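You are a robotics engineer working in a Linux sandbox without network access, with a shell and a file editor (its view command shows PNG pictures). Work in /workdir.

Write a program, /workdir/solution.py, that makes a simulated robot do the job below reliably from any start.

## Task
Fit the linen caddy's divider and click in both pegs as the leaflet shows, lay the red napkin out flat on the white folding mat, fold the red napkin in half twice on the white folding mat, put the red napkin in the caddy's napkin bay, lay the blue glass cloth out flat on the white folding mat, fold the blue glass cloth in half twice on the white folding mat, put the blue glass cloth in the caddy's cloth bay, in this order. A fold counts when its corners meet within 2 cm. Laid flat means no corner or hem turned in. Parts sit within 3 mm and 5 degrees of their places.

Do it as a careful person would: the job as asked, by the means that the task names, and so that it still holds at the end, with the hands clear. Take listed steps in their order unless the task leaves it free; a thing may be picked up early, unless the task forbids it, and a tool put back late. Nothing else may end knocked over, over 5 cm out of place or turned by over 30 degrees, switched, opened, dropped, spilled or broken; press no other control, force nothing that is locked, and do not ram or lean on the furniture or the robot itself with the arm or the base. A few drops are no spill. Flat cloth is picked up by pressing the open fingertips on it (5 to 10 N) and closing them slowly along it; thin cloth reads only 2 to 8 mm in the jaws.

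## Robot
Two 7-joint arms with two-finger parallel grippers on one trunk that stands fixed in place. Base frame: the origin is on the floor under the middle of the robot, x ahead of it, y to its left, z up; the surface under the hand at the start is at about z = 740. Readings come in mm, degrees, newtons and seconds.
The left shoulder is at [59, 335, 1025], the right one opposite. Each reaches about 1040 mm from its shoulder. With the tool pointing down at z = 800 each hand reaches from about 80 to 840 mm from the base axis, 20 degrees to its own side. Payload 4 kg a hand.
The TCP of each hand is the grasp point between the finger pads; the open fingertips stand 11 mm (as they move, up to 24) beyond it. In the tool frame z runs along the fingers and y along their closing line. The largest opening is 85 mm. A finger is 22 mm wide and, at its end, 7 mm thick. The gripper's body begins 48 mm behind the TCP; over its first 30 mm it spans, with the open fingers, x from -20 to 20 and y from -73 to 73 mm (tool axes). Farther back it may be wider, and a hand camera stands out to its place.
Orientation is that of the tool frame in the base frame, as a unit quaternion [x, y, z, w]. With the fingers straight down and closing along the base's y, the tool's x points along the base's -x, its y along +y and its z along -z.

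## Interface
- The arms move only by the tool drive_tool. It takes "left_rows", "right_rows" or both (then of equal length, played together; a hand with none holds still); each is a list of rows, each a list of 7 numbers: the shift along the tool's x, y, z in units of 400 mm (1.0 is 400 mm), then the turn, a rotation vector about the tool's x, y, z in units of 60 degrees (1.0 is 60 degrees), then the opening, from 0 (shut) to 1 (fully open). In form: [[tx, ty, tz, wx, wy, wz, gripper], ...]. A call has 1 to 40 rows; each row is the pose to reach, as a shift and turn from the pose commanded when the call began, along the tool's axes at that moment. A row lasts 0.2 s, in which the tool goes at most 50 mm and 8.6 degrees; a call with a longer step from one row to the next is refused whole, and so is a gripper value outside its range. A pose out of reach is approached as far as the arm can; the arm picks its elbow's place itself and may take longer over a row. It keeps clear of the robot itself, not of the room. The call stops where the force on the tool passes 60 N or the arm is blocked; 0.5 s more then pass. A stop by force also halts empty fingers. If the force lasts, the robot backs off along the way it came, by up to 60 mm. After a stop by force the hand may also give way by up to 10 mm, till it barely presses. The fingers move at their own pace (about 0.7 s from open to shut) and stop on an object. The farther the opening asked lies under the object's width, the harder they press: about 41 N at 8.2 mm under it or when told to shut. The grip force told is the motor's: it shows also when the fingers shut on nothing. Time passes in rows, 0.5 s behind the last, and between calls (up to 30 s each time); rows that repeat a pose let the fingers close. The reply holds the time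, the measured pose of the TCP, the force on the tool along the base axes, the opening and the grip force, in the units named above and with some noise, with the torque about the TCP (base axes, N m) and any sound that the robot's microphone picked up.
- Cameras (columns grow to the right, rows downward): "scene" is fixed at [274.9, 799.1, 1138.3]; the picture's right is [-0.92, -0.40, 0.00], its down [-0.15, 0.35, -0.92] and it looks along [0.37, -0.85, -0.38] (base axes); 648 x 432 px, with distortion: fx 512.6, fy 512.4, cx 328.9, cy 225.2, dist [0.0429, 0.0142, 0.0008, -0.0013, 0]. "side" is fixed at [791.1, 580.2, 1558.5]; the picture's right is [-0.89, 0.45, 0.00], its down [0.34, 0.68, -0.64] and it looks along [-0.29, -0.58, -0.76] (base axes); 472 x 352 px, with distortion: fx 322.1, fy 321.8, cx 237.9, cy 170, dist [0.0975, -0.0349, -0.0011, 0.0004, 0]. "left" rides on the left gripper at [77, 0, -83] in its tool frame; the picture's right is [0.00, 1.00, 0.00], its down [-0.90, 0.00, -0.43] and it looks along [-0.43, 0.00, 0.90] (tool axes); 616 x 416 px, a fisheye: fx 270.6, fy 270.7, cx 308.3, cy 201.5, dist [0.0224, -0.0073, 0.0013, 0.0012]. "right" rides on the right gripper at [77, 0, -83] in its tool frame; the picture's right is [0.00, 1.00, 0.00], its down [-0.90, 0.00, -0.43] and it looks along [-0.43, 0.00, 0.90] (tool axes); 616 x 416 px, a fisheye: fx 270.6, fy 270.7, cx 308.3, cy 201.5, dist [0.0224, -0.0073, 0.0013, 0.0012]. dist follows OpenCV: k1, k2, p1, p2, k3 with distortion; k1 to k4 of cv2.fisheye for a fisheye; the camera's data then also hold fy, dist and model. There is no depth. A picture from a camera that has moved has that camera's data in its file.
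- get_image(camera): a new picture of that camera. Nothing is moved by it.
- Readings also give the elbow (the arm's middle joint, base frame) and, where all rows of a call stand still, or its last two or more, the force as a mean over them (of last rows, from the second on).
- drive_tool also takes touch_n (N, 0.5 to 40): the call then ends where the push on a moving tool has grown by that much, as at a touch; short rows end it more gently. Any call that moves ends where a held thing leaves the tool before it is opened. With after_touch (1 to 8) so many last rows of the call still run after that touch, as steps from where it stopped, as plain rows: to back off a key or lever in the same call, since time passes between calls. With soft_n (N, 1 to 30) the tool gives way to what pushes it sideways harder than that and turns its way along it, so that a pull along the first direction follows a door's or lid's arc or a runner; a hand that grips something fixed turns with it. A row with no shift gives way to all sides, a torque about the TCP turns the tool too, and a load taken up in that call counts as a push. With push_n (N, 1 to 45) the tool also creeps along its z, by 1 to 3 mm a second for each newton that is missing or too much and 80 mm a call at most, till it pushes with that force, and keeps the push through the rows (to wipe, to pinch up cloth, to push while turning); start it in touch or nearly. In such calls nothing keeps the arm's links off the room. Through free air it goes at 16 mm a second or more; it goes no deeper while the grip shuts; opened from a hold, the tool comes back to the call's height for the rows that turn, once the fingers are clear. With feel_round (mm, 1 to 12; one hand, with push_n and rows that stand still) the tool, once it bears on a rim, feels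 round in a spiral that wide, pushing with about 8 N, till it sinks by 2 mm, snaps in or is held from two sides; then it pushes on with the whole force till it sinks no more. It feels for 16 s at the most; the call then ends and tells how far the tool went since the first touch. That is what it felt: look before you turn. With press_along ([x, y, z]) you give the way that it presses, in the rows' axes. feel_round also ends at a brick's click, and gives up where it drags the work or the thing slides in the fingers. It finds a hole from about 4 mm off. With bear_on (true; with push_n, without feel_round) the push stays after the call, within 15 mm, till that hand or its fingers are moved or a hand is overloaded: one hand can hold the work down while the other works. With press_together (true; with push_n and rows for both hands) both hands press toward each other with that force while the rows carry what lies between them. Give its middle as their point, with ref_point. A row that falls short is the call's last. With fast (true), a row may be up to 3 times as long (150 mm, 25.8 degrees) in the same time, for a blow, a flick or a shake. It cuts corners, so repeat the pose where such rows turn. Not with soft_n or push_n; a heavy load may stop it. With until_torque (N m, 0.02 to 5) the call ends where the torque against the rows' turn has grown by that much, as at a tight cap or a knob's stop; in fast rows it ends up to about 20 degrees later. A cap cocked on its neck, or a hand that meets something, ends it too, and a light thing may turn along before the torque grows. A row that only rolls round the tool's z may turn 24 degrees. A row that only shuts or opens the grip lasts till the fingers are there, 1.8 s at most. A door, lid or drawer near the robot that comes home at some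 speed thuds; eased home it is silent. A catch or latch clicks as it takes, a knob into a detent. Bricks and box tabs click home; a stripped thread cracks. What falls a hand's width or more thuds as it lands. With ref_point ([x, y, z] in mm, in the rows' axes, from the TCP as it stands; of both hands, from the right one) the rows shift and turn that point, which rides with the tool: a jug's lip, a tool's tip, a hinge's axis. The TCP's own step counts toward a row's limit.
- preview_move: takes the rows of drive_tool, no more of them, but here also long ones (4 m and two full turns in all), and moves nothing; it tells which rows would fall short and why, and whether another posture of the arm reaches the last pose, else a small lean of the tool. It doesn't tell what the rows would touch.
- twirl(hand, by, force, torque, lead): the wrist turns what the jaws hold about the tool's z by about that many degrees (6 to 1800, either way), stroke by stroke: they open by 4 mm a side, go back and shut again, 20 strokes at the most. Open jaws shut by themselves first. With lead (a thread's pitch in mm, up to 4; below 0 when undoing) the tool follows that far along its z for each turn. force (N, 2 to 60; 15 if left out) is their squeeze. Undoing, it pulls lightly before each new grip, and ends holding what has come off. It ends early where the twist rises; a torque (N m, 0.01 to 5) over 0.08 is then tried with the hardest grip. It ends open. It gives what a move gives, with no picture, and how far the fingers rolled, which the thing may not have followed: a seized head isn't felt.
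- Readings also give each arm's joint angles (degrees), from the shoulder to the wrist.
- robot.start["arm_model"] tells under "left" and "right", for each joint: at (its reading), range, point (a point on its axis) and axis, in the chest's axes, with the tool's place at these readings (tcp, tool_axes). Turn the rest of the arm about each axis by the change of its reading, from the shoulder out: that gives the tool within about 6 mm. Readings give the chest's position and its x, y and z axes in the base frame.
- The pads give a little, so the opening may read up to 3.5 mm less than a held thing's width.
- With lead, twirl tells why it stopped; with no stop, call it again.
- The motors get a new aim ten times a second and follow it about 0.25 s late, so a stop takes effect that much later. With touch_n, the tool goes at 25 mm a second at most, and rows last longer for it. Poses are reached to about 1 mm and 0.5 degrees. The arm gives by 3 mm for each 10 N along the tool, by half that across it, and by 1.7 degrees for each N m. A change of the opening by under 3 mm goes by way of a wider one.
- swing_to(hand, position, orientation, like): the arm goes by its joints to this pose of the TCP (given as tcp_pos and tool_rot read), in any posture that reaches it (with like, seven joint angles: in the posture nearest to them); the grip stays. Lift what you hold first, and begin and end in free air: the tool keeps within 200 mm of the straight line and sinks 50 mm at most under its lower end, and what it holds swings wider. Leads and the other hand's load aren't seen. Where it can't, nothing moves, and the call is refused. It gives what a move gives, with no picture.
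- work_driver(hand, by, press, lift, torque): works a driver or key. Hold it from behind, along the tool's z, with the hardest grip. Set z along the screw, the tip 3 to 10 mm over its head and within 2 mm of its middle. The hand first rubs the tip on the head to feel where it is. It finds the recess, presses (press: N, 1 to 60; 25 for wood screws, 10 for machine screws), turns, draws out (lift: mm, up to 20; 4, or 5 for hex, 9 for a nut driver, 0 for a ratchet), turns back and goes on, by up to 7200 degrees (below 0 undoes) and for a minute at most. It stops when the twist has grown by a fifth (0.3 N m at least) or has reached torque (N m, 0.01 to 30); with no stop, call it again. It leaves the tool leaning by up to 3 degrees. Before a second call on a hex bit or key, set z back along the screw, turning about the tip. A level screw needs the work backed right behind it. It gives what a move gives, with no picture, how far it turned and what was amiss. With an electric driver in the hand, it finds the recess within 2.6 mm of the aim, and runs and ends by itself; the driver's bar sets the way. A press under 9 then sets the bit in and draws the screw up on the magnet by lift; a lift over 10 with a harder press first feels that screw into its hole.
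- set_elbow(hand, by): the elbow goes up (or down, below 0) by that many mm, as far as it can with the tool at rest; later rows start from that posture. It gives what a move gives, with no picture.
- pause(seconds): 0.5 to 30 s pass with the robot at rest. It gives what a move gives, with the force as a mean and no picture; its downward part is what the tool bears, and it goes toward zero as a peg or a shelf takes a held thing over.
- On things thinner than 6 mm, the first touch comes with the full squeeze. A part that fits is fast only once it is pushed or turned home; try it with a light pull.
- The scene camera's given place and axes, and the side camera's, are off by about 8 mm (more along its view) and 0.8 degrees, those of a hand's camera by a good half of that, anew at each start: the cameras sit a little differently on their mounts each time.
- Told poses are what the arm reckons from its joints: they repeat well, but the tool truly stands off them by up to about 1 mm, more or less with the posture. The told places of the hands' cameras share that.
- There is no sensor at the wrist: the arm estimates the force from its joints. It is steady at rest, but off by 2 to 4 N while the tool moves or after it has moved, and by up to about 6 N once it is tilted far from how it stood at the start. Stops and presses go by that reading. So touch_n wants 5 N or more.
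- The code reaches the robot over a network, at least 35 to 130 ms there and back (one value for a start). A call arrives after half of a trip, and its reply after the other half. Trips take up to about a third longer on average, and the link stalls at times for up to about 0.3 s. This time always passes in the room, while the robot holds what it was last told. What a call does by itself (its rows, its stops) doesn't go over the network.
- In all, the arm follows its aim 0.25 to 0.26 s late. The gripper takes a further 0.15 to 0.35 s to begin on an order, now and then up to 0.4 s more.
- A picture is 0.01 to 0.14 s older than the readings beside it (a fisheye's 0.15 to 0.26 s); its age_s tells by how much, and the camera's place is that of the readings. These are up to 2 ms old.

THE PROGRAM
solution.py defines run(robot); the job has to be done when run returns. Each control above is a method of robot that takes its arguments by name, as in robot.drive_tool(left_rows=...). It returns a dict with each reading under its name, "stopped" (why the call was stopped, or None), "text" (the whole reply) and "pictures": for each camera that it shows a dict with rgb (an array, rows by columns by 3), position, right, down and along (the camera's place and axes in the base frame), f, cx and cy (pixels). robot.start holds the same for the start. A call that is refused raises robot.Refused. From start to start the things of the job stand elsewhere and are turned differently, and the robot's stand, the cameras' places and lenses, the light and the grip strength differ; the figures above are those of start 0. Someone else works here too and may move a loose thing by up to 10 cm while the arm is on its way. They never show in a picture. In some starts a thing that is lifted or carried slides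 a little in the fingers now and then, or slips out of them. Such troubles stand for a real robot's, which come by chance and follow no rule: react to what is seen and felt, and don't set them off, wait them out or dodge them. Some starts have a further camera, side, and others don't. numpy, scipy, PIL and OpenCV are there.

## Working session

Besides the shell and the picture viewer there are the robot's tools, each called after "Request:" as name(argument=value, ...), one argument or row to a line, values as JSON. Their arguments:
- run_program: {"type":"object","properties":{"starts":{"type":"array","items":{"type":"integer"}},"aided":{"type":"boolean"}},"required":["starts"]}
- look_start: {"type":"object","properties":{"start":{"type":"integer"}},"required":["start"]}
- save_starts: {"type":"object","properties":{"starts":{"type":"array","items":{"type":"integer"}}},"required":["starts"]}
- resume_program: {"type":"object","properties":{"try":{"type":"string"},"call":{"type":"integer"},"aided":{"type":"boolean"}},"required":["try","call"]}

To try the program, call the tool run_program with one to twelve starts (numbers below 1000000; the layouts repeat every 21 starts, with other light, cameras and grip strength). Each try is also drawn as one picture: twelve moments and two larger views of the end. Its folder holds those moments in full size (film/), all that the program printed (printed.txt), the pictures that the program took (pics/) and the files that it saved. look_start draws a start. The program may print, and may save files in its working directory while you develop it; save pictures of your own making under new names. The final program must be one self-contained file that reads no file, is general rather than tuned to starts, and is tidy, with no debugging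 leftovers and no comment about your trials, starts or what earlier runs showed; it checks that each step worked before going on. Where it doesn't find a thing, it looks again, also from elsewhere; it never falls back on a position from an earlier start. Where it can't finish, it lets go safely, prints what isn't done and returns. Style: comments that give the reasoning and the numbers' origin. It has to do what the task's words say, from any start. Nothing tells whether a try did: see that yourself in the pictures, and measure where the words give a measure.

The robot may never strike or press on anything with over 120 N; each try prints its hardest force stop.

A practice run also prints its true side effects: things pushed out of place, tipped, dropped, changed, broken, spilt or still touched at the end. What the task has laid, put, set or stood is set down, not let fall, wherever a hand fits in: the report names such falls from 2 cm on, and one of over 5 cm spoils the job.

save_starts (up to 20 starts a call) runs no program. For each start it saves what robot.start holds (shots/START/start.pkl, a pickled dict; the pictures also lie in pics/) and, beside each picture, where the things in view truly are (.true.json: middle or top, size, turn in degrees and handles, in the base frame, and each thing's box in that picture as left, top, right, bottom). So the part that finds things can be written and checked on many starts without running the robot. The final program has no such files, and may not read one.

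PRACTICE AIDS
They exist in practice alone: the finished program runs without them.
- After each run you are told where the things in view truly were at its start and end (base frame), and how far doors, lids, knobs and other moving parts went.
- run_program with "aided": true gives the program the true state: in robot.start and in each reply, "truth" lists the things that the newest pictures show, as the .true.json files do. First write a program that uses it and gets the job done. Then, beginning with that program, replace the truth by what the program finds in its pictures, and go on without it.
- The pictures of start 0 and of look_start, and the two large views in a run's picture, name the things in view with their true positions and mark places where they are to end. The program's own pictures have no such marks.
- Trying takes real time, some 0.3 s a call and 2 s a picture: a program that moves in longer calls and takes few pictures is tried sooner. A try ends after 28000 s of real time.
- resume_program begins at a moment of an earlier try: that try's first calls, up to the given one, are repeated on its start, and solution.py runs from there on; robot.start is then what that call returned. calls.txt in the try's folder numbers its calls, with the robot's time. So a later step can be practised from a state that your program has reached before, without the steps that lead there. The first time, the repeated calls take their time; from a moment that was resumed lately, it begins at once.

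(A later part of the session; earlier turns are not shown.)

```bash
cd /workdir; cat src/80_cloth.py src/85_fold.py
```

```text
# ---------------------------------------------------------------- laying flat

SIDE = {'left': 1, 'right': -1}
STROKE_LEVEL = MAT_TOP + 3.5  # just over one layer


def lifting_courses(bench, grips):
    """From two pinches straight up, then round and over until the cloth hangs across the mat."""
    tips = {h: anchor(grip) - 4 * grip.inward for h, grip in grips.items()}
    line, middle = tips['left'] - tips['right'], (tips['left'] + tips['right']) / 2
    swing, courses = wrap(bearing(bench.mat_axes[:, 1]) - bearing(line)), {}
    for hand, grip in grips.items():
        # The closing line turns the short way until it is square to the line between the hands.
        square = unit(np.cross(line, UP))
        ahead = 1 if square @ grip.inward > 0 else -1
        courses[hand] = [pinch_station(bench, grip), Station([at(tips[hand], MAT_TOP + 90)], grip.inward, 0, 0.19)] + [
            Station([at(middle + moved * (bench.mat - middle) + SIDE[hand] * turn(UP, swung * swing) @ line / 2, MAT_TOP + rise)],
                    ahead * turn(UP, swung * swing) @ square, 0, 0.1, 0, 28 * SIDE[hand] * ahead)
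            for moved, swung, rise in ((0.3, 0, 200), (0.7, 0.2, 290), (1, 0.6, 320), (1, 1, 320))]
    return courses


def flip_side(grips):
    """1 if the cloth turns over when it is laid away from the robot, -1 if toward it."""
    line = grips['left'].edge - grips['right'].edge
    return np.sign(sum(np.cross(grip.inward, line)[2] for grip in grips.values()))


def pair_plan(bench, grips):
    """Which hand takes which of two grips: cost, grips and poses by hand."""
    best = np.inf, None, None
    for one, other in (grips, grips[::-1]):
        line, taken = one.edge - other.edge, {'left': one, 'right': other}
        # From a pinch at the cloth's side the hands swing round the way that takes the cloth's body ahead.
        if unit(line) @ bench.mat_axes[:, 1] > (-0.4 if flip_side(taken) > 0 else 0.5):
            # Cameras that face each other need 230 mm between the hands.
            cost, poses = plan(bench, lifting_courses(bench, taken), None if length(line) > 280 else facing_away(taken))
            if cost < best[0]:
                best = cost, taken, poses
    return best


def stretch(bench, longest):
    """Move the hands apart until the cloth between them is taut. Returns their span."""
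    bot, across, zero = bench.bot, bench.mat_axes[:, 1], None
    while True:
        span = length(bot.tips('left') - bot.tips('right')) + 10
        bot.go({h: [(bot.place(h) + SIDE[h] * 5 * across, None, None)] for h in HANDS})
        pull = (bot.force('right') - bot.force('left')) @ across / 2
        # The force reading shifts by a few newtons whenever the arms start to move, so the first step sets its zero.
        zero = pull if zero is None else zero
        print(' %.0f:%.1f' % (span, pull - zero), end='')  #DEV
        if not all(bot.holding(h) for h in HANDS):
            raise Setback('the cloth slid from the fingers')
        if pull - zero > 3 or span > longest:
            return span - 1.2 * (pull - zero) - 2


def curtain(end, way, span, hang):
    """Courses that lay a curtain down along a way. The hem touches first, and from then on it is dragged."""
    courses = {}
    for hand in HANDS:
        outward = SIDE[hand] * np.cross(UP, way) * np.sign(way[0])
        side, last = np.sign(np.cross(way, outward)[2]), end + span / 2 * outward
        # A corner is let go along its diagonal and well pitched, else its tip keeps standing up.
        courses[hand] = [Station([last - back * way + rise * UP], way, 12, 0.1, 0, 28 * side) for back, rise in (
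            (hang + 40, hang + 30), (hang + 22, hang - 5), (hang - 45, hang - 50), (110, 100))] + [
            Station([last - 45 * way + 30 * UP], turn(UP, 30 * side) @ way, 28, 0.25),
            release_station(last + 4 * UP, turn(UP, 45 * side) @ way, 28, wipe=10)]
    return courses


def lay_plan(bench, axes, sign, span, hang, ahead, aside):
    """Cost, poses and last stations of a lay away from the robot (sign 1) or toward it, for hands that stand in `axes`."""
    x, y, _ = bench.mat_axes.T
    courses = curtain(bench.mat + sign * ahead * x + aside * y, sign * x, span, hang)
    cost, poses = plan(bench, courses, {h: (facing_of(axes[h], sign * x),) for h in HANDS}, {h: 0 for h in HANDS})
    return cost, poses, {h: courses[h][-1] for h in HANDS}


def spread(bench, grips, poses, size, odds, flip):
    """Lift the cloth by two pinches, pull it taut between them and lay it out on the mat, turned over if `flip`."""
    bot = bench.bot
    pinch(bench, grips, poses)
    jaw_pictures(bench, HANDS, 'lay')  #DEV
    # A clean tip reads 2.4 mm at the most and takes 6 mm from the span; a kinked one takes more.
    held = sum(np.interp(bot.opening(h), (2.2, 3), (6, 16)) for h in HANDS)
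    odds = {h: odds[h] if bot.opening(h) < 4.5 else min(odds[h], 0.5) for h in HANDS}
    bot.go({h: poses[h][1:] for h in HANDS}, step=40, rest=1)
    bot.raise_elbows(HANDS)
    span = stretch(bench, length(size))
    bot.picture('scene'); cloth_probe(bench, 'hanging span %.0f' % span)  #DEV
    misses = np.abs(span + held - size)
    print('  held %.0f misses' % held, misses)  #DEV
    # The left hand stays 145 mm from the mat's middle at most, which leaves room beside the caddy.
    if misses.min() < 28:
        hang = size[1 - misses.argmin()] - held / 2
        ahead, aside = (hang - held / 2) / 2, min(0, 145 - (span + held) / 2)
    elif span > size.max():
        hang, ahead, aside = 230, 90, 135 - span / 2
    else:
        # The hem below the likelier corner comes to lie near the mat's middle.
        hang, ahead, aside = size.max(), 130, min((odds['right'] - odds['left']) * span / 3, 115 - span / 2)
    options = []
    for sign in (1, -1):
        cost, poses, ends = lay_plan(bench, {h: bot.axes(h) for h in HANDS}, sign, span, hang, ahead, aside)
        options.append((cost + (100 if flip else 0) * (sign != flip_side(grips)), sign * bench.mat_axes[:, 0], poses, ends))
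    print('  lays', [(round(bearing(o[1])), np.round(o[0]).item()) for o in options], 'flip to', flip_side(grips), flip)  #DEV
    for cost, way, poses, ends in sorted(options, key=lambda option: option[0]):
        if cost < 300 and bot.reaches(poses):
            break
    else:
        raise Setback('the arms would not reach')
    bot.go({h: poses[h][:1] for h in HANDS}, step=35, rest=3)
    bot.go({h: poses[h][1:] for h in HANDS}, step=30)
    heads = [(bot.tips(h), 0.95 if misses.min() < 12 else odds[h]) for h in HANDS]
    cloth_probe(bench, 'down ' + in_jaws(bench, HANDS)); joints(bench)  #DEV
    release(bench, {h: end.way for h, end in ends.items()}, wipe=10)
    return heads, way


def corner_odds(outline, trail):
    """The outline's vertices with the chance that each is a corner of the cloth.

    A crease meets a hem at 90 degrees or more, so a sharper vertex is a corner unless a pinch made
    it. What trails last behind the hands hung lowest, and that is always a corner."""
    vertices, odds = outline.vertices(), []
    for vertex in vertices:
        chance = np.interp(vertex.angle, (95, 115, 150), (0.8, 0.3, 0.05))
        if trail is not None:
            heads, way = trail
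            if vertex.point @ way < (outline.rim @ way).min() + 12:
                chance = max(chance, np.interp(vertex.angle, (110, 150), (0.95, 0.5)))
            for head, was in heads:
                if length((vertex.point - head)[:2]) < 45:
                    chance = was * np.interp(vertex.angle, (115, 150), (1, 0.5))
        odds.append(chance)
    return vertices, odds


def promising_pairs(outline, size, trail):
    """Pairs of vertices for the two hands, as (promise, vertices, their odds of being corners)."""
    pairs = []
    for (a, p), (b, q) in itertools.combinations(zip(*corner_odds(outline, trail)), 2):
        apart = length(a.point - b.point)
        if apart < 105:
            continue
        match = np.interp(min(np.abs(apart + 4 - size)), (14, 35), (1, 0))
        straight = min(outline.waviness(a.index, b.index), outline.waviness(b.index, a.index)) < 16
        # Two neighbouring corners end the search. A corner and a point of its hem bring a neighbour to light.
        neighbours = 0 if apart > size.max() + 20 else 0.35 + 0.4 * match + 0.25 * match * straight
        ending = max(p * q, 0.5 * match * max(p, q)) * neighbours
        opening = max(p, q) * (0.2 + 0.2 * straight + 0.1 * min(apart / 200, 1)) * (apart < size.max() + 20)
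        # Taking the same two points again would change little.
        again = trail is not None and all(any(length((v.point - head)[:2]) < 50 for head, _ in trail[0]) for v in (a, b))
        pairs.append(((ending + (1 - ending) * opening) * (0.25 if again else 1), (a, b), (p, q)))
    return pairs


def vertex_grip(bench, vertex, chance, veer):
    """A fold springs out of the narrow pinch that suits a corner."""
    width = np.interp(chance, (0.5, 0.8, 0.9), (52, 42, P['tipW']))
    return edge_grip(bench, vertex.point, turn(UP, veer) @ vertex.inward, width, 9, width * np.radians(3))


def drag_by_an_edge(bench, outline, trail, missed):
    """Drag the cloth over the mat by its likeliest corner."""
    options = []
    for vertex, chance in zip(*corner_odds(outline, trail)):
        for hand, veer in itertools.product(HANDS, (0, -30, 30)):
            grip = vertex_grip(bench, vertex, chance, veer)
            cost, poses = plan(bench, {hand: [pinch_station(bench, grip)]})
            cost += 0.1 * abs(veer) + 25 * (hand == 'left') + 40 * (1 - chance)
            options.append((cost + 30 * sum(length(vertex.point - point) < 25 for point in missed), {hand: grip}, poses, chance))
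    _, grips, poses, chance = first_in_reach(bench, options)
    mark(bench, 'drag', list(grips.values()), [chance])  #DEV
    missed += [grip.edge for grip in grips.values()]
    pinch(bench, grips, poses)
    head, way = drag(bench, *grips)
    return [(head, chance)], way


def sides_to_flip(outline, corners, raised):
    """Like promising_pairs(), for a cloth that lies nearly flat.

    A tip that stands up is pinched without harm and comes out flat, while it would be dragged
    under if it trailed. So the side with such tips is the one to take."""
    vertices = []
    for corner in corners:
        inward = unit(corners.mean(0) - corner)
        near = outline.rim[length(np.cross(outline.rim - corner, inward)) < 11]
        vertices.append(Vertex(0, corner + ((near - corner) @ inward).min() * inward, inward, 90))
    standing = [any(length((corner - point)[:2]) < 60 for point in raised) for corner in corners]
    return [(0.7 + 0.15 * (standing[k - 1] + standing[k]), (vertices[k - 1], vertices[k]), (0.95, 0.95)) for k in range(4)]


def spread_once(bench, outline, size, pairs, trail, missed, flip):
    """The most promising move that the arms can make. Returns where the hands let go, and their way.

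    `missed` lists the points where a move has failed since the cloth last changed."""
    best = -np.inf, None
    pairs = [(promise * 0.6 ** sum(length(v.point - point) < 25 for v in pair for point in missed), pair, odds)
             for promise, pair, odds in pairs if length((outline.middle - bench.mat)[:2]) < 200]
    for promise, pair, odds in sorted(pairs, key=lambda pair: -pair[0])[:6]:
        for veers in [(0, 0)] + list(itertools.product((25, -25), repeat=2)):
            if promise - 0.05 * any(veers) <= max(best[0], 0.12):
                break
            grips = [vertex_grip(bench, *choice) for choice in zip(pair, odds, veers)]
            cost, taken, poses = pair_plan(bench, grips)
            merit = promise - 0.05 * any(veers) - max(cost - 25, 0) / 150
            if cost < 80 and merit > best[0] and flip:
                axes = {h: poses[h][-1][1] for h in HANDS}
                merit -= np.clip(lay_plan(bench, axes, flip_side(taken), size.mean() - 12, size.mean(), 135, 0)[0] - 25, 0, 90) / 150
            if cost < 80 and merit > best[0]:
                best = merit, (taken, poses, size, dict(zip(HANDS, odds if taken['left'] is grips[0] else odds[::-1])), flip)
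    if best[1] is None:
        return drag_by_an_edge(bench, outline, trail, missed)
    mark(bench, 'pair %.2f' % best[0], list(best[1][0].values()), list(best[1][3].values()))  #DEV
    missed += [grip.edge for grip in best[1][0].values()]
    if not hover(bench, *best[1][:2]):
        raise Setback('the arms would not reach')
    return spread(bench, *best[1])


def flatness(outline, size):
    """None unless the cloth lies open; else its corners, how far short of each it ends, and whether its hems lie well."""
    if outline.area < 0.85 * size.prod():
        return None
    corners, gaps = outline.corners()
    ends = [outline.nearest(corner) for corner in corners]
    waves = max(outline.waviness(ends[k - 1], ends[k]) for k in range(4))
    sides = length(corners - np.roll(corners, 1, 0))
    short = min((np.tile(wanted, 2) - sides for wanted in (size, size[::-1])), key=lambda short: np.abs(short).sum()).max()
    print('  flat? gaps', gaps, 'waves %.0f short %.0f area %.2f' % (waves, short, outline.area / size.prod()))  #DEV
    if gaps.max() > 45 or waves > 35 or short > 45:
        return None
    # A hem that is turned in takes 20 mm or more from the outline, and a blunt corner some of that too.
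    return corners, gaps, max(waves - 4, short) < 16 + max(gaps.max() - 10, 0) and outline.area > 0.955 * size.prod()


def lay_flat(bench, colour, around):
    """Returns the flat cloth's outline."""
    size, trail, missed, raised, stroked = CLOTH_SIDES[colour], None, [], [], False
    for _ in range(ROUNDS):
        outline = see_cloth(bench, colour, around)
        around = outline.middle
        corners, gaps, smooth = flatness(outline, size) or (None, None, False)
        # A tip that stands upright falls 9 mm short of its corner, one that is turned in 12 mm or more.
        blunt = corners is not None and gaps.max() > (10.5 if stroked else 9)
        if smooth and not blunt and np.all(np.abs((corners - bench.mat) @ bench.mat_axes)[:, :2] < MAT_HALF + 10):
            return outline
        if bench.bot.state['time_s'] > P['until']: break  #DEV
        try:
            if smooth and blunt and not stroked:
                stroked = True
                for corner, gap in zip(corners, gaps):
                    if gap > 9:
                        outward = unit(corner - corners.mean(0))
                        print(' STROKE', (corner - bench.mat)[:2], gap)  #DEV
                        stroke_once(bench, *(at(corner + along * outward, STROKE_LEVEL) for along in (-2 * gap - 25, 8)))
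                        raised.append(corner)
            else:
                pairs = promising_pairs(outline, size, trail) if corners is None else sides_to_flip(outline, corners, raised)
                # What a stroke doesn't open is turned under, and comes to the top when the cloth is turned over.
                trail = spread_once(bench, outline, size, pairs, trail, missed, blunt or (corners is not None and not smooth))
                around, missed, raised, stroked = bench.mat, [], [], False
        except Setback as trouble:
            print('Laying out the %s cloth: %s.' % (colour, trouble))
            if any(bench.bot.tips(h)[2] > CADDY_RIM + 30 and bench.bot.asked[h] == 0 for h in HANDS):
                trail, missed, around = None, [], bench.mat
            put_down(bench)
    raise Setback("the %s cloth won't lie flat" % colour)


# ---------------------------------------------------------------- folding

def hem_grip(bench, outline, corner, beside, along, width, drop, slant=0):
    """A pinch on the edge between two corners, `along` mm from the first and turned toward the second by `slant`."""
    way = unit(beside - corner)
    inward = np.cross(UP, way) * np.sign(np.cross(UP, way) @ (outline.middle - corner))
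    inward = unit(inward + np.tan(np.radians(slant)) * way)
    offsets = outline.rim - corner - along * way
    # The outer finger has to clear whatever sticks out most across its width.
    near = (length(np.cross(offsets, inward)) < 12) & (length(offsets) < 40)
    edge = offsets[near][np.argmin(offsets[near] @ inward)] if near.any() else np.zeros(3)
    return edge_grip(bench, corner + along * way + (edge if along == 0 else edge @ inward * inward), inward, width, 6 + 3 * (along == 0), drop)


def folding_course(bench, grip, moved, goals, level, short, back):
    """Carry a pinch over to its mirror image, in which the edge `moved` lies on the edge `goals`.

    Both edges are pairs of corners, and it is the first ones that have to meet. The fingertips stop
    `short` of the image of the pinched edge."""
    old, new = unit(moved[1] - moved[0]), unit(goals[1] - goals[0])
    mirror = np.outer(new, old) + np.outer(np.cross(new, UP), np.cross(UP, old))
    start, way = at(anchor(grip), MAT_TOP), -mirror @ grip.inward
    end = at(goals[0] + mirror @ (grip.edge - (grip.outside - 6) * grip.inward - moved[0]) - short * way, MAT_TOP + level) - back * unit(at(goals[0] - moved[0], 0))
    swing = wrap(bearing(way) - bearing(grip.inward))
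    # The arc stays a tenth inside the half circle about the crease, so the lower half isn't lifted.
    arc = [Station([start + (end - start) * s + np.sin(np.pi * s) ** 0.8 * 0.45 * length(end - start) * UP],
                   turn(UP, s * swing) @ grip.inward, 30 * s - 3, 0.29, 0, 0.22 * swing * np.sin(np.pi * s))
           for s in np.arange(1, 8) / 8]
    return [pinch_station(bench, grip)] + arc + [release_station(end, way, 27, wipe=10)]


def end_of(corners, way, first):
    """The two corners that lie farthest along a way; of these the one farthest along `first` leads."""
    return sorted(sorted(corners, key=lambda corner: corner @ way)[2:], key=lambda corner: -corner @ first)


def fold_options(bench, outline, way, first, pinches, level, extra=0):
    """The two ways to share a fold between the hands, as (cost, grips, poses, courses, way).

    `pinches` gives (along, width, drop, slant, short) for the corner toward `first` and for the other."""
    corners, options = outline.corners()[0], []
    moved, goals = (end_of(corners, sign * way, first) for sign in (-1, 1))
    grips = [hem_grip(bench, outline, *moved[::order], *values[:4]) for order, values in zip((1, -1), pinches)]
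    courses = [folding_course(bench, grip, moved[::order], goals[::order], level, *values[4:])
               for grip, order, values in zip(grips, (1, -1), pinches)]
    for hands in itertools.permutations(HANDS):
        taken, own = dict(zip(hands, grips)), dict(zip(hands, courses))
        if (taken['left'].edge - taken['right'].edge)[1] > -60:
            cost, poses = plan(bench, own, facing_away(taken) if length(moved[0] - moved[1]) < 200 else None)
            # A fold needs the whole sweep, to catch every layer and to keep the cloth in its place.
            options.append((cost + extra + 30 * sum(grip.sweep < grip.width for grip in grips), taken, poses, own, way))
    return options


def fold(bench, options, wipes=0):
    """Carry out the cheapest option of fold_options(). Returns its way."""
    bot = bench.bot
    print('  fold options', [(np.round(o[0]).item(), ''.join(h[0] for h in o[1]), round(bearing(o[4]))) for o in options])  #DEV
    _, grips, poses, courses, way = first_in_reach(bench, options)
    mark(bench, 'fold', list(grips.values()), [])  #DEV
    pinch(bench, grips, poses)
    jaw_pictures(bench, grips, 'fold'); cloth_probe(bench, 'pinched')  #DEV
    bot.go({h: poses[h][1:] for h in grips}, step=25, rest=1)
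    cloth_probe(bench, 'over pitch %s %s' % ([round(np.degrees(np.arcsin(-bot.axes(h)[:, 2] @ courses[h][-1].way))) for h in grips], in_jaws(bench, grips)))  #DEV
    ends = {h: course[-1] for h, course in courses.items()}
    release(bench, {h: end.way for h, end in ends.items()}, wipe=10)
    if wipes:
        cloth_probe(bench, 'released')  #DEV
        stroke(bench, {h: [at(end.tips[0] + along * end.way, MAT_TOP + wipes) for along in (-15, 45)] for h, end in ends.items()})
    return way


def first_fold(bench, outline):
    """Lay one hem on the opposite one, by its two tips. Returns the way that it went."""
    x, y, _ = bench.mat_axes.T
    tips = [(0, P['tipW'], P['tipW'] * np.radians(3), 45, P['short'], P['back'])] * 2
    return fold(bench, [option for way, extra in ((-x, 0), (y, 20), (x, 70))
                        for option in fold_options(bench, outline, way, np.cross(UP, way), tips, 5, extra)])


def second_fold(bench, outline, opened):
    """Carry one end of the strip over to the other. `opened` points from its crease to its open side.

    Returns the way that the end went."""
    along = np.cross(UP, opened)
    # The packet is within easy reach of the caddy if it ends on the left.
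    return fold(bench, [option for way in (along, -along)
                        for option in fold_options(bench, outline, way, opened, P['second'], 9, 30 * (way[1] < -0.5))], P['wipes'])


def stow(bench, colour, outline, first, second):
    """Take the packet by its four corners, which keeps them together, and draw it over a wall into its bay.

    `loose` points from its middle to those corners."""
    bot, caddy = bench.bot, bench.caddy
    options, kind = [], P['stow']
    if kind == 'spine':
        corners = outline.corners()[0]
        ends = end_of(corners, -second, first)
        grip = hem_grip(bench, outline, *ends, length(ends[1] - ends[0]) / 2, P['spineW'], 5)
        outward = -grip.inward
    else:
        corner = outline.rim[np.argmax(outline.rim @ (first + second) * (-1 if kind == 'closed' else 1))]
        outward = unit(corner - outline.middle)
        across = np.cross(UP, outward)
        grip = edge_grip(bench, corner, -outward, 70, 9, 6)
        for depth in np.arange(30, 10, -2) if kind != 'diag' else []:
            chord = (outline.rim - corner)[(corner - outline.rim) @ outward < depth + 11] @ across
            grip = Grip(corner - depth * outward + ((chord.max() + chord.min()) / 2 - 42) * across, across, 84, 0, 42, 0)
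            if np.ptp(chord) < 76:
                break
        print('  stow depth', kind, depth if kind != 'diag' else 0)  #DEV
    offset = at(anchor(grip) - outline.middle, 0)
    hang = offset @ outward - ((outline.rim - outline.middle) @ outward).min()
    for quarter in range(4):
        way = heading(bearing(caddy.x) + 90 * quarter + 45 * (kind != 'spine'))
        swing = wrap(bearing(way) - bearing(outward))
        end, closing = caddy.bay(colour) + turn(UP, swing) @ offset - 2 * way, turn(UP, swing) @ grip.inward
        course = [Station([end - back * way + rise * UP], closing, 0, 0.2) for back, rise in (
            (hang + 12, hang + 65), (hang + 8, hang + 10), (hang - 40, hang - 40), (55, 52), (25, 25))]
        course.append(Station([end + 6 * UP], closing, 0, 0.5, 22))
        lift = [pinch_station(bench, grip)] + [Station([at(anchor(grip) - back * outward, MAT_TOP + rise)], grip.inward, 0, 0.2)
                                               for back, rise in ((20, 80), (90, hang + 75))]
        lift.append(Station([(lift[-1].tips[0] + course[0].tips[0]) / 2], turn(UP, swing / 2) @ grip.inward, 0, 0.1))
        cost, poses = plan(bench, {'left': lift + course})
        # Behind the bay there should be a plain wall, not the divider or a peg.
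        cost += 25 * max(0, -way @ caddy.y) + 15 * max(0, way @ unit(caddy.bay(colour) - caddy.middle)) + 0.03 * abs(swing)
        options.append((cost, {'left': grip}, poses, way))
    print('  stow options', [(np.round(o[0]).item(), round(bearing(o[3]))) for o in options], round(bearing(outward)))  #DEV
    _, grips, poses, way = first_in_reach(bench, options)
    mark(bench, 'stow', list(grips.values()), [])  #DEV
    pinch(bench, grips, poses)
    cloth_probe(bench, 'pinched')  #DEV
    bot.go({'left': poses['left'][1:5]}, step=25, rest=2)
    bot.picture('scene'); cloth_probe(bench, 'above bay')  #DEV
    bot.go({'left': poses['left'][5:]}, step=18, rest=1)
    cloth_probe(bench, 'down')  #DEV
    bot.go({'left': [(bot.place('left') + rise * UP, None, 22) for rise in (0, 0, 0, 60)]}, step=15)


def do_cloth(bench, colour, outline=None):
    bench.colour = colour  #DEV
    outline = outline or lay_flat(bench, colour, bench.on_mat(0, -350))
    checkpoint(bench, 'flat')  #DEV
    first = first_fold(bench, outline)
    outline = see_cloth(bench, colour, bench.mat)
    report(bench, 'ONCE', outline); close_up(bench, outline.rim[np.argmax(outline.rim @ (first + np.cross(UP, first)))], 'once')  #DEV
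    second = second_fold(bench, outline, first)
    outline = see_cloth(bench, colour, outline.middle)
    report(bench, 'TWICE', outline); close_up(bench, outline.rim[np.argmax(outline.rim @ (first + second))], 'twice')  #DEV
    stow(bench, colour, outline, first, second)
    outline = see_cloth(bench, colour, bench.caddy.bay(colour))
    report(bench, 'STOWED', outline)  #DEV
```

```bash
cd /workdir; cat dev/devhead.py dev/e39.py; cat src/60_parts.py; ls dev
```

```text
# ---- dev helpers
import time, os, sys, json, pickle
np.set_printoptions(precision=1, suppress=True, linewidth=200)
def show(b,h,tag=''):
    s=b.state; print(tag,h,'t',s['time_s'],'p',s[h+'_tcp_pos'],'F',s[h+'_contact_force'],'o',s[h+'_opening'],'gf',s[h+'_grasp_force'],'q',np.round(s[h+'_joint angles']).astype(int).tolist(), ('STOP '+s['stopped'][:90]) if s['stopped'] else '')
def truth(b,name):
    for t in b.state.get('truth',[]):
        if t['name']==name: return t
def T(b,N,tag=''):
    t=truth(b,N); print(tag,'t=%.1f'%b.state['time_s'],t and (np.array(t['own_corners']).astype(int).tolist(),t['lies_open'],t['top_z']))
def loadpic(f):
    c={k:(np.array(v) if isinstance(v,list) else v) for k,v in json.load(open(f.replace('.png','.json'))).items()}
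    c['rgb']=cv2.imread(f)[...,::-1].copy(); return c
def ortho(c,x0,x1,y0,y1,z,res=1.0):
    xs=np.arange(x1,x0,-res); ys=np.arange(y1,y0,-res); X,Y=np.meshgrid(xs,ys,indexing='ij')
    uv=project(c,np.stack([X,Y,np.full_like(X,z)],-1)).astype(np.float32)
    return cv2.remap(c['rgb'],uv[...,0],uv[...,1],cv2.INTER_CUBIC)
_logf=None
def log(*a):
    global _logf
    if _logf is None: _logf=open('log.txt','w')
    _logf.write(' '.join(str(x) for x in a)+'\n'); _logf.flush()
_print=print
print=log
def tool_of(c):
    F=camera_axes(c); M=np.array([[0,1,0],[-.9,0,-.43],[-.43,0,.9]]).T; M/=np.linalg.norm(M,axis=0); R=F@np.linalg.inv(M); return c['position']-R@[77,0,-83],R
def loadhand(f,err=None,g=85):
    c=loadpic(f); p,R=tool_of(c)
    if err is not None: c=remounted(c,err)
    c['free']=free_pixels(c,p,R,g); return c
_mounts={}
def tool_at(c,s,h):
    if (s,h) not in _mounts:
        st=pickle.load(open('/workdir/shots/%d/start.pkl'%s,'rb')); c0=st['pictures'][h]; R=Rotation.from_quat(st[h+'_tool_rot']).as_matrix()
        _mounts[s,h]=(R.T@(np.array(c0['position'])-st[h+'_tcp_pos']),R.T@camera_axes(c0),st[h+'_opening'])
    t,M,g=_mounts[s,h]; R=Rotation.from_matrix(camera_axes(c)@np.linalg.inv(M)).as_matrix(); return c['position']-R@t,R,g
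def probe(bench,what,tag=''):
    b=bench.bot
    if 'truth' not in b.state: return
    n={'red':'red marker peg','blue':'blue marker peg','divider':'caddy divider'}[what]
    b.picture('scene'); t=truth(b,n); c=truth(b,'linen caddy')
    print('   TRUTH',tag,what,t and (t['centre'],t['yaw'],t['tilt']),'caddy',c and (c['centre'][:2],c['yaw']))
def log(*a,end='\n'):
    global _logf
    if _logf is None: _logf=open('log.txt','w')
    _logf.write(' '.join(str(x) for x in a)+end); _logf.flush()
print=log
_NAMES={'red':'red napkin','blue':'blue glass cloth'}
_n=[0]; _last={}
def cloth_truth(bench):
    t=truth(bench.bot,_NAMES[bench.colour]) if 'truth' in bench.bot.state else None
    return t
def spreads(c):
    d=lambda i,j:int(np.linalg.norm(c[i]-c[j]))
    return [d(0,1),d(1,2),d(2,3),d(3,0),d(0,2),d(1,3)]
def cloth_probe(bench,tag):
    t=cloth_truth(bench)
    if t:
        c=np.array(t['own_corners']); print('  TRUTH',tag,'t=%.0f'%bench.bot.state['time_s'],(c-at(bench.mat,742)).astype(int).tolist(),'open',t['lies_open'],'top',int(t['top_z'])-742,'d',spreads(c))
def sketch(bench,colour,cam,outline,target):
    _n[0]+=1; bench.colour=colour
    v=TopView(cam,target,260,744,1.0); im=np.ascontiguousarray(v.rgb[::-1,::-1,::-1])
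    px=lambda p:(int(round(519-(p[1]-v.origin[1]))),int(round(519-(p[0]-v.origin[0]))))
    t=cloth_truth(bench)
    if outline is not None:
        for p in outline.rim[::3]: cv2.circle(im,px(p),0,(0,255,0),-1)
    if t:
        for k,p in enumerate(t['own_corners']): cv2.circle(im,px(p),4,(0,255,255),1); cv2.putText(im,'%d:%d'%(k,p[2]-742),(px(p)[0]+5,px(p)[1]),0,0.5,(0,0,0),1)
    cv2.putText(im,'%d t%.0f %s'%(_n[0],bench.bot.state['time_s'],t and t['lies_open']),(5,25),0,0.8,(255,0,255),2)
    _last.update(im=im,px=px,name='look%02d.jpg'%_n[0]); cv2.imwrite(_last['name'],im)
    pickle.dump(dict(colour=colour,rim=outline and outline.rim,truth=t,mat=bench.mat,cam={k:x for k,x in cam.items() if k not in ('red','blue','white','grey','light')},tint=bench.eyes.tint[cam['hand']],target=target),open('look%02d.pkl'%_n[0],'wb'))
    print('LOOK',_n[0],colour,outline and 'area %.2f box %s whole %s'%(outline.area/CLOTH_SIDES[colour].prod(),length(outline.box-np.roll(outline.box,1,0))[:2],outline.whole)); cloth_probe(bench,'')
def mark(bench,tag,grips,odds):
    t=cloth_truth(bench); near=[]
    for g in grips:
        cv2.arrowedLine(_last['im'],_last['px'](g.edge-g.outside*g.inward),_last['px'](g.edge+(g.width-g.outside)*g.inward),(255,0,255),2)
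        if t: d=length((np.array(t['own_corners'])-g.edge)[:,:2]); o=np.array(t['own_corners'])[d.argmin()]-g.edge; near.append(('c%d'%d.argmin(),int(o@g.inward),int(o@np.cross(UP,g.inward)),'z%d'%(o[2]+g.edge[2]-742)))
    cv2.putText(_last['im'],tag,(5,510),0,0.7,(255,0,255),2); cv2.imwrite(_last['name'],_last['im'])
    print(' MOVE',tag,np.round(odds,2).tolist(),near)
def checkpoint(bench,tag):
    api=bench.bot.api; ov=bench.overview; al=bench.eyes.album; st=bench.bot.state
    bench.bot.api=None; bench.overview=[]; bench.eyes.album={h:[None]*8 for h in HANDS}; bench.bot.state={k:v for k,v in st.items() if k!='pictures'}
    d={k:v for k,v in bench.__dict__.items() if k not in ('bot','eyes','caddy')}
    pickle.dump(dict(empty=bench.bot.empty,bench=d,caddy=bench.caddy.__dict__,error=bench.eyes.error,tint=bench.eyes.tint,arm_model=st['arm_model']),open('bench.pkl','wb'))
    bench.bot.api=api; bench.overview=ov; bench.eyes.album=al; bench.bot.state=st
    print('CHECKPOINT',tag,'t',st['time_s'],'real %.0f'%(time.time()-_t0),'cpu %.0f'%time.process_time())
_t0=time.time()
def restored(robot,folder):
    d=pickle.load(open('/workdir/runs/%s/bench.pkl'%folder,'rb')); robot.start.setdefault('arm_model',d['arm_model']); robot.start.setdefault('pictures',{})
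    bench=Bench(robot); bench.__dict__.update(d['bench']); bench.caddy=Caddy.__new__(Caddy); bench.caddy.__dict__.update(d['caddy'])
    bench.bot.empty=d.get('empty',bench.bot.empty); bench.eyes.error,bench.eyes.tint=d['error'],d['tint']; bench.eyes.album={h:[None]*8 for h in HANDS}
    return bench
def own(bench): return np.array(cloth_truth(bench)['own_corners'])
def joints(bench,tag=''): print('   q',tag,{h[0]:np.round(bench.bot.state[h+'_joint angles']).astype(int).tolist() for h in HANDS})
def in_jaws(bench,hands):
    t=cloth_truth(bench); out=''
    if t:
        for h in hands:
            d=(np.array(t['own_corners'])-bench.bot.tips(h))@bench.bot.axes(h); o=np.argsort(length(d))
            for k in [o[0]]+[j for j in o[1:] if length(d[j])<45]: out+=' %s:c%d%s'%(h[0],k,(d[k]*[1,1,-1]).round().astype(int).tolist())
    return out
def START():
    import re
    m=re.search(r'start(\d+)',os.getcwd()); return int(m.group(1)) if m else -1
V2={'narrow':dict(second=[(0,36,3,45,10,5),(0,45,3.5,30,22,5)],wipes=0),
    'mid':dict(second=[(0,44,3.5,45,14,5),(0,45,3.5,30,22,5)],wipes=0),
    'wide':dict(second=[(0,52,4,45,18,5),(0,50,4,30,26,5)],wipes=0)}
P=dict(short=10,back=6,drag_x=-30,until=420,tipW=33,wider=9,press=14,xcost=0,stow='spine',spineW=56,**V2['narrow'])
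def jaw_pictures(bench,hands,tag):
    if 'truth' not in bench.bot.state: return
    for h in hands:
        cam=bench.eyes.look(h); _n.append(0); b=bench.bot
        d=(own(bench)-b.tips(h))@b.axes(h)*[1,1,-1]
        pickle.dump(dict(cam={k:x for k,x in cam.items() if k not in ('red','blue','white','grey','light')},tint=bench.eyes.tint[h],colour=bench.colour,d=d,o=b.opening(h),tag=tag),open('jaw%02d.pkl'%len(_n),'wb'))
def close_up(bench,point,tag):
    if 'truth' not in bench.bot.state: return
    h='left' if point[1]>bench.mat[1] else 'right'
    try:
        bench.alone(h); cam=bench.eyes.view(h,point,190)
    except Setback: return
    pickle.dump(dict(cam={k:x for k,x in cam.items() if k not in ('red','blue','white','grey','light')},tint=bench.eyes.tint[h],colour=bench.colour,corners=own(bench),point=point),open('close_%s.pkl'%tag,'wb'))
ROUNDS=14
MASKS=[]
def report(bench,tag,outline):
    t=cloth_truth(bench); c,g=outline.corners(); out='%s t=%.0f sides %s'%(tag,bench.bot.state['time_s'],length(c-np.roll(c,1,0)).round().astype(int).tolist())
    if t:
        T=np.array(t['own_corners']); D=length((T[:,None]-T)[...,:2]); Z=(T[:,2]-742).astype(int).tolist()
        if tag=='ONCE':
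            pr=min(([(0,1),(3,2)],[(0,3),(1,2)]),key=lambda pr:sum(D[p] for p in pr)); out+=' ERR %s'%[(p,(T[p[1]]-T[p[0]]).round().astype(int).tolist()) for p in pr]
        else: out+=' SPREAD xy %.0f 3d %.0f %s'%(D.max(),length(T[:,None]-T).max(),(T-T.mean(0))[:,:2].round().astype(int).tolist())
        out+=' z %s top %d'%(Z,t['top_z']-742)
    if tag=='STOWED': L=bench.caddy.local(outline.rim)-bench.caddy.local(bench.caddy.bay(bench.colour)); out+=' in bay %s %s'%(L.min(0)[:2].round(),L.max(0)[:2].round())
    print(out); checkpoint(bench,tag)
ROUNDS = 12
def run(robot):
    bench=Bench(robot); bench.survey()
    allt={x['name']:x for x in list(robot.start['truth'])+list(bench.bot.state['truth'])}
    t=allt.get('parts holder') or allt['caddy divider']; c=np.array(t['centre']); a=heading(t['yaw'])
    if t['name']!='parts holder': c=c-[17,0,0]
    bench.holder=[(c-75*a,c+75*a,35,HOLDER_TOP),(c+[17,0,0]-94*a,c+[17,0,0]+94*a,12,804)]
    MASKS.extend(np.array(x['centre']) for n,x in allt.items() if 'peg' in n)
    n=START(); k=n//21
    P.update(V2[('narrow','mid','wide')[k%3]],spineW=(44,58)[k//3%2],tipW=(30,35)[k//2%2],until=330)
    colour='blue' if k%2 else 'red'
    if colour=='blue': P['drag_x']=90
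    print(colour,P)
    try: do_cloth(bench,colour)
    except Setback as e: print('SETBACK',e)
    checkpoint(bench,'end')


# ---------------------------------------------------------------- divider

def locate_divider(bench):
    """The divider's pose from close by."""
    eyes = bench.eyes
    rough = find_divider(bench.overview, bench.on_mat(230, 0), 160)
    if rough is None:
        raise Setback('the divider is not to be seen')
    cam = eyes.view('right', rough[:3], 190, yaws=[rough[3] - 90], back=120, learn=True)
    pose = find_divider([cam], rough, 110)
    if pose is None:
        raise Setback('the divider is not where it was')
    return pose


def take_divider(bench, pose):
    """Grip the standing divider by the middle of its arch. Returns its pose in the tool frame."""
    bot, arm, caddy = bench.bot, bench.bot.arm['right'], bench.caddy

    def hand_at(middle, yaw, lean, pitch=0):
        # The fingers reach 20 mm down the plate, whose top is 25 mm above its middle.
        axes = turn(heading(yaw), -pitch) @ tool(yaw, lean)
        return middle + 5 * UP - TIP * axes[:, 2], axes

    def merit(lean, pitch):
        seat = caddy.middle + 25 * UP
        slack = min(arm.slack(*hand_at(middle + rise * UP, yaw, lean, p)) for rise in (0, 55)
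                    for middle, yaw, p in ((pose[:3], pose[3], pitch), (seat, bearing(caddy.y), 0)))
        return min(slack, 5) - 0.02 * abs(lean - 15) - 0.6 * pitch

    # Leaning along the plate is free. Pitching rocks the holder, so it is only for a far-off divider.
    lean, pitch = max(itertools.product(range(0, 46, 5), range(13)), key=lambda option: merit(*option))
    print('divider lean', lean, 'pitch', pitch)  #DEV
    place, axes = hand_at(pose[:3], pose[3], lean, pitch)
    bot.travel({'right': (place + 45 * UP, axes, 30)}, rest=2)
    found, score = fitted(DIVIDER_SHAPE, [bench.eyes.look('right')], 'grey', [pose], (3, 0, 0, 1, 0, 0))
    print('hover', found.round(1), round(score, 2))  #DEV
    if score < 0.25:
        raise Setback('the divider is not where it was')
    bot.go({'right': [(place, axes, 30)] * 2 + [(place, axes, 0)]}, step=25, rest=3)
    if not 2 < bot.opening('right') < 7:
        raise Setback('the fingers missed the divider')
    bot.move('right', place + 30 * UP, step=12)
    upright = hand_at(pose[:3], pose[3], lean)
    return upright[1].T @ (pose[:3] - upright[0]), upright[1].T @ pose_axes(pose)


def insert_divider(bench, hand, offset, turned):
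    """Lower the held divider into the slot; `offset` and `turned` are its pose in the tool frame."""
    bot = bench.bot

    def hand_at(height):
        caddy = bench.caddy
        axes = np.array([caddy.y, -caddy.x, UP]).T @ turned.T
        return caddy.middle + (25 + height) * UP - axes @ offset, axes

    # The rim is 36 mm over the floor; 18 mm more clear it even if the plate has turned in the fingers.
    place, axes = hand_at(54)
    bot.go({hand: [(at(bot.place(hand), place[2]), None, None), (place, axes, None)]}, step=35, rest=2)
    seen = find_caddy([bench.eyes.look(hand, learn=bench.caddy.middle)], bench.caddy.middle, 300)
    if seen:
        # This hand's own view is the better one across the slot, the view from above along it.
        shift = bench.caddy.local(seen.middle)
        print('slot shift', shift.round(1))  #DEV
        if abs(shift[1]) < 6:
            seen.middle -= 0.7 * shift[1] * seen.y
        bench.caddy = seen
    bot.move(hand, *hand_at(42), step=20, rest=1)
    seat = hand_at(0)[0]
    for _ in range(3):
        bot.move(hand, at(bot.place(hand), seat[2] - 4), step=5, touch_n=10)
        print('divider down to', (bot.place(hand) - seat).round(1))  #DEV
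        if bot.place(hand)[2] < seat[2] + 4:
            break
        bot.push(hand, 12, feel_round=4)
        print('divider felt to', (bot.place(hand) - seat).round(1), bot.state['stopped'])  #DEV
        if bot.place(hand)[2] < seat[2] + 4:
            break
    bot.move(hand, opening=25, rest=1)
    bot.move(hand, bot.place(hand) + 50 * UP)


def fit_divider(bench):
    bench.alone('left')
    bench.measure_caddy()
    bench.alone('right')
    pose = locate_divider(bench)
    along, behind = heading(pose[3]), heading(pose[3] - 90)
    bench.holder = [(pose[:3] - 17 * behind - 75 * along, pose[:3] - 17 * behind + 75 * along, 35, HOLDER_TOP),
                    (pose[:3] - 78 * along, pose[:3] + 78 * along, 12, HOLDER_TOP + 14)]
    insert_divider(bench, 'right', *take_divider(bench, pose))


# ---------------------------------------------------------------- pegs

PEG_SEAT = CADDY_RIM + 17.5  # height of the middle of a seated peg's cap


def peg_grip(bench, pose, socket, obstacles):
    """The hand, its pose on the peg's cap, and its axes at the socket with the peg upright."""
    axis = pose_axes(pose)[:, 2]
    cap, floor = pose[:3] + 11.5 * axis, bench.floor(pose[:3])
    # The fingers close across the peg's axis, so a turn about the closing line stands it up.
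    ways = [(yaw, 0) for yaw in range(0, 360, 15)] if pose[4] == 0 else [
        (bearing(-axis), pose[4]), (bearing(axis), -pose[4])]
    options = []
    for hand, arm in bench.bot.arm.items():
        def merit(place, yaw, lean):
            aside = abs(wrap(yaw - bearing(arm.outward(place))))
            slack = min(arm.slack(place + rise * UP, tool(yaw, lean)) for rise in (0, 55))
            return min(slack, 20) - 0.03 * aside - 0.05 * abs(lean - 15) - 0.3 * max(0, -lean - 30, lean - 40)

        ends = {}
        for (yaw, tilt), lean in itertools.product(ways, range(-45, 56, 5)):
            axes, last = tool(yaw, lean), lean - tilt
            if not -45 <= last <= 55:
                continue
            # The cap sits 10 mm up the pads, unless that would put a finger's corner into the table.
            tips = cap + 10.5 * axes[:, 2]
            place = at(tips, max(tips[2], floor + 2 + 11 * abs(axes[2, 0]))) - TIP * axes[:, 2]
            if last not in ends:
                ends[last] = max((merit(at(socket, PEG_SEAT) - 13 * tool(y, last)[:, 2], y, last), y) for y in range(0, 360, 20))
            score = merit(place, yaw, lean) + ends[last][0]
            options.append((score, hand, place, axes, tool(ends[last][1], last)))
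    options.sort(key=lambda option: -option[0])
    return max(options[:150], key=lambda o: o[0] + 3 * min(clearance(o[2], o[3], 38, obstacles), 6))[1:]


def locate_peg(bench, colour):
    """The peg's pose from close by, and the hand that looked."""
    centre = bench.on_mat(100, 50)
    pose = find_peg(bench.overview, colour, centre, 450, bench.caddy)
    searches = [('right', 200, -100), ('left', 250, 120), ('right', -50, -100), ('left', 30, 330)]
    while True:
        if pose is not None:
            hand = peg_grip(bench, pose, bench.caddy.socket(colour), [])[0]
            bench.alone(hand)
            way = bearing(bench.bot.arm[hand].outward(pose[:3]))
            pictures = [bench.eyes.view(hand, pose[:3], 190, yaws=way + side * np.array([35, 20, 50, 80]), back=70) for side in (1, -1)]
            pose = find_peg(pictures, colour, pose, 130, bench.caddy)
            if pose is not None:
                return pose
        if not searches:
            raise Setback('the %s peg is not to be seen' % colour)
        hand, x, y = searches.pop(0)
        bench.alone(hand)
        pose = find_peg([bench.eyes.view(hand, bench.on_mat(x, y), 300)], colour, bench.on_mat(x, y), 300, bench.caddy)


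def press_peg(bench, hand, cap):
    """Press a peg home and square with the shut fingertips. Returns the height of its top."""
    bot = bench.bot
    place, axes = bot.arm[hand].easy(at(cap, PEG_SEAT + 2.5), yaw_and_lean(bot.axes(hand))[0], TIP)
    # Of leaning fingertips only the lower edge touches.
    edge = TIP * axes[:, 2] - np.clip(axes[2, 0] / 0.1, -1, 1) * 11 * axes[:, 0]
    place = at(cap, PEG_SEAT + 2.5) - edge
    bot.go({hand: [(bot.place(hand) + 35 * UP, None, None), (place + 25 * UP, axes, 0), (place + 12 * UP, axes, 0)]}, rest=2)
    bot.move(hand, place - 8 * UP, step=4, touch_n=18)
    height = (bot.place(hand) + edge)[2]
    bot.move(hand, place + 30 * UP)
    return height


def fit_peg_home(bench, colour):
    bot = bench.bot
    bench.alone('left')
    bench.measure_caddy()
    pose = locate_peg(bench, colour)
    print('PEG', colour, pose.round(1))  #DEV
    socket = bench.caddy.socket(colour)
    hand, place, axes, last = peg_grip(bench, pose, socket, bench.obstacles())
    print(hand, 'pick', yaw_and_lean(axes), 'end', yaw_and_lean(last))  #DEV
    bench.alone(hand)
    offset = axes.T @ (pose[:3] + 11.5 * pose_axes(pose)[:, 2] - place)
    bot.travel({hand: (place + 45 * UP, axes, 38)})
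    bot.go({hand: [(place, axes, 38)] * 2 + [(place, axes, 0)]}, step=25, rest=3)
    if not 16 < bot.opening(hand) < 25:
        raise Setback('the fingers missed the %s peg' % colour)
    seat = at(socket, PEG_SEAT) - last @ offset
    # 45 mm over its seat the stem clears the divider and the other peg.
    bot.go({hand: [(at(place, seat[2] + 45), None, None), (seat + 45 * UP, last, None), (seat + 12 * UP, last, None)]},
           step=35, rest=2)
    probe(bench, colour, 'above')  #DEV
    reply = bot.push(hand, 20, feel_round=5)
    print('peg', (bot.place(hand) - seat).round(1), reply.get('heard'), reply['stopped'])  #DEV
    cap = bot.place(hand) + bot.axes(hand) @ offset
    bot.move(hand, opening=38, rest=1)
    probe(bench, colour, 'released')  #DEV
    print('pressed', press_peg(bench, hand, cap), bot.state.get('heard'))  #DEV
    probe(bench, colour, 'pressed')  #DEV
    bench.pegged.append(colour)
__pycache__
base.py
cal.py
col.py
crop.py
crops.py
cv.py
devhead.py
e1.py
e10.py
e11.py
e12.py
e13.py
e14.py
e15.py
e16.py
e17.py
e18.py
e19.py
e2.py
e20.py
e21.py
e22.py
e23.py
e24.py
e25.py
e26.py
e27.py
e28.py
e29.py
e3.py
e30.py
e31.py
e32.py
e33.py
e34.py
e35.py
e36.py
e37.py
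e38.py
e39.py
e4.py
e5.py
e6.py
e7.py
e8.py
e9.py
err024.pkl
fake.py
fing.py
k0.py
last.sh
lib.py
looks.py
looks.sh
mk.sh
mont.py
ov.py
prim.py
prim2.py
prim3.py
rows.py
t1.py
t2.py
t3.py
t4.py
t5.py
t6.py
t7.py
t8.py
tf.py
tf2.py
truths.py
x.sh
```

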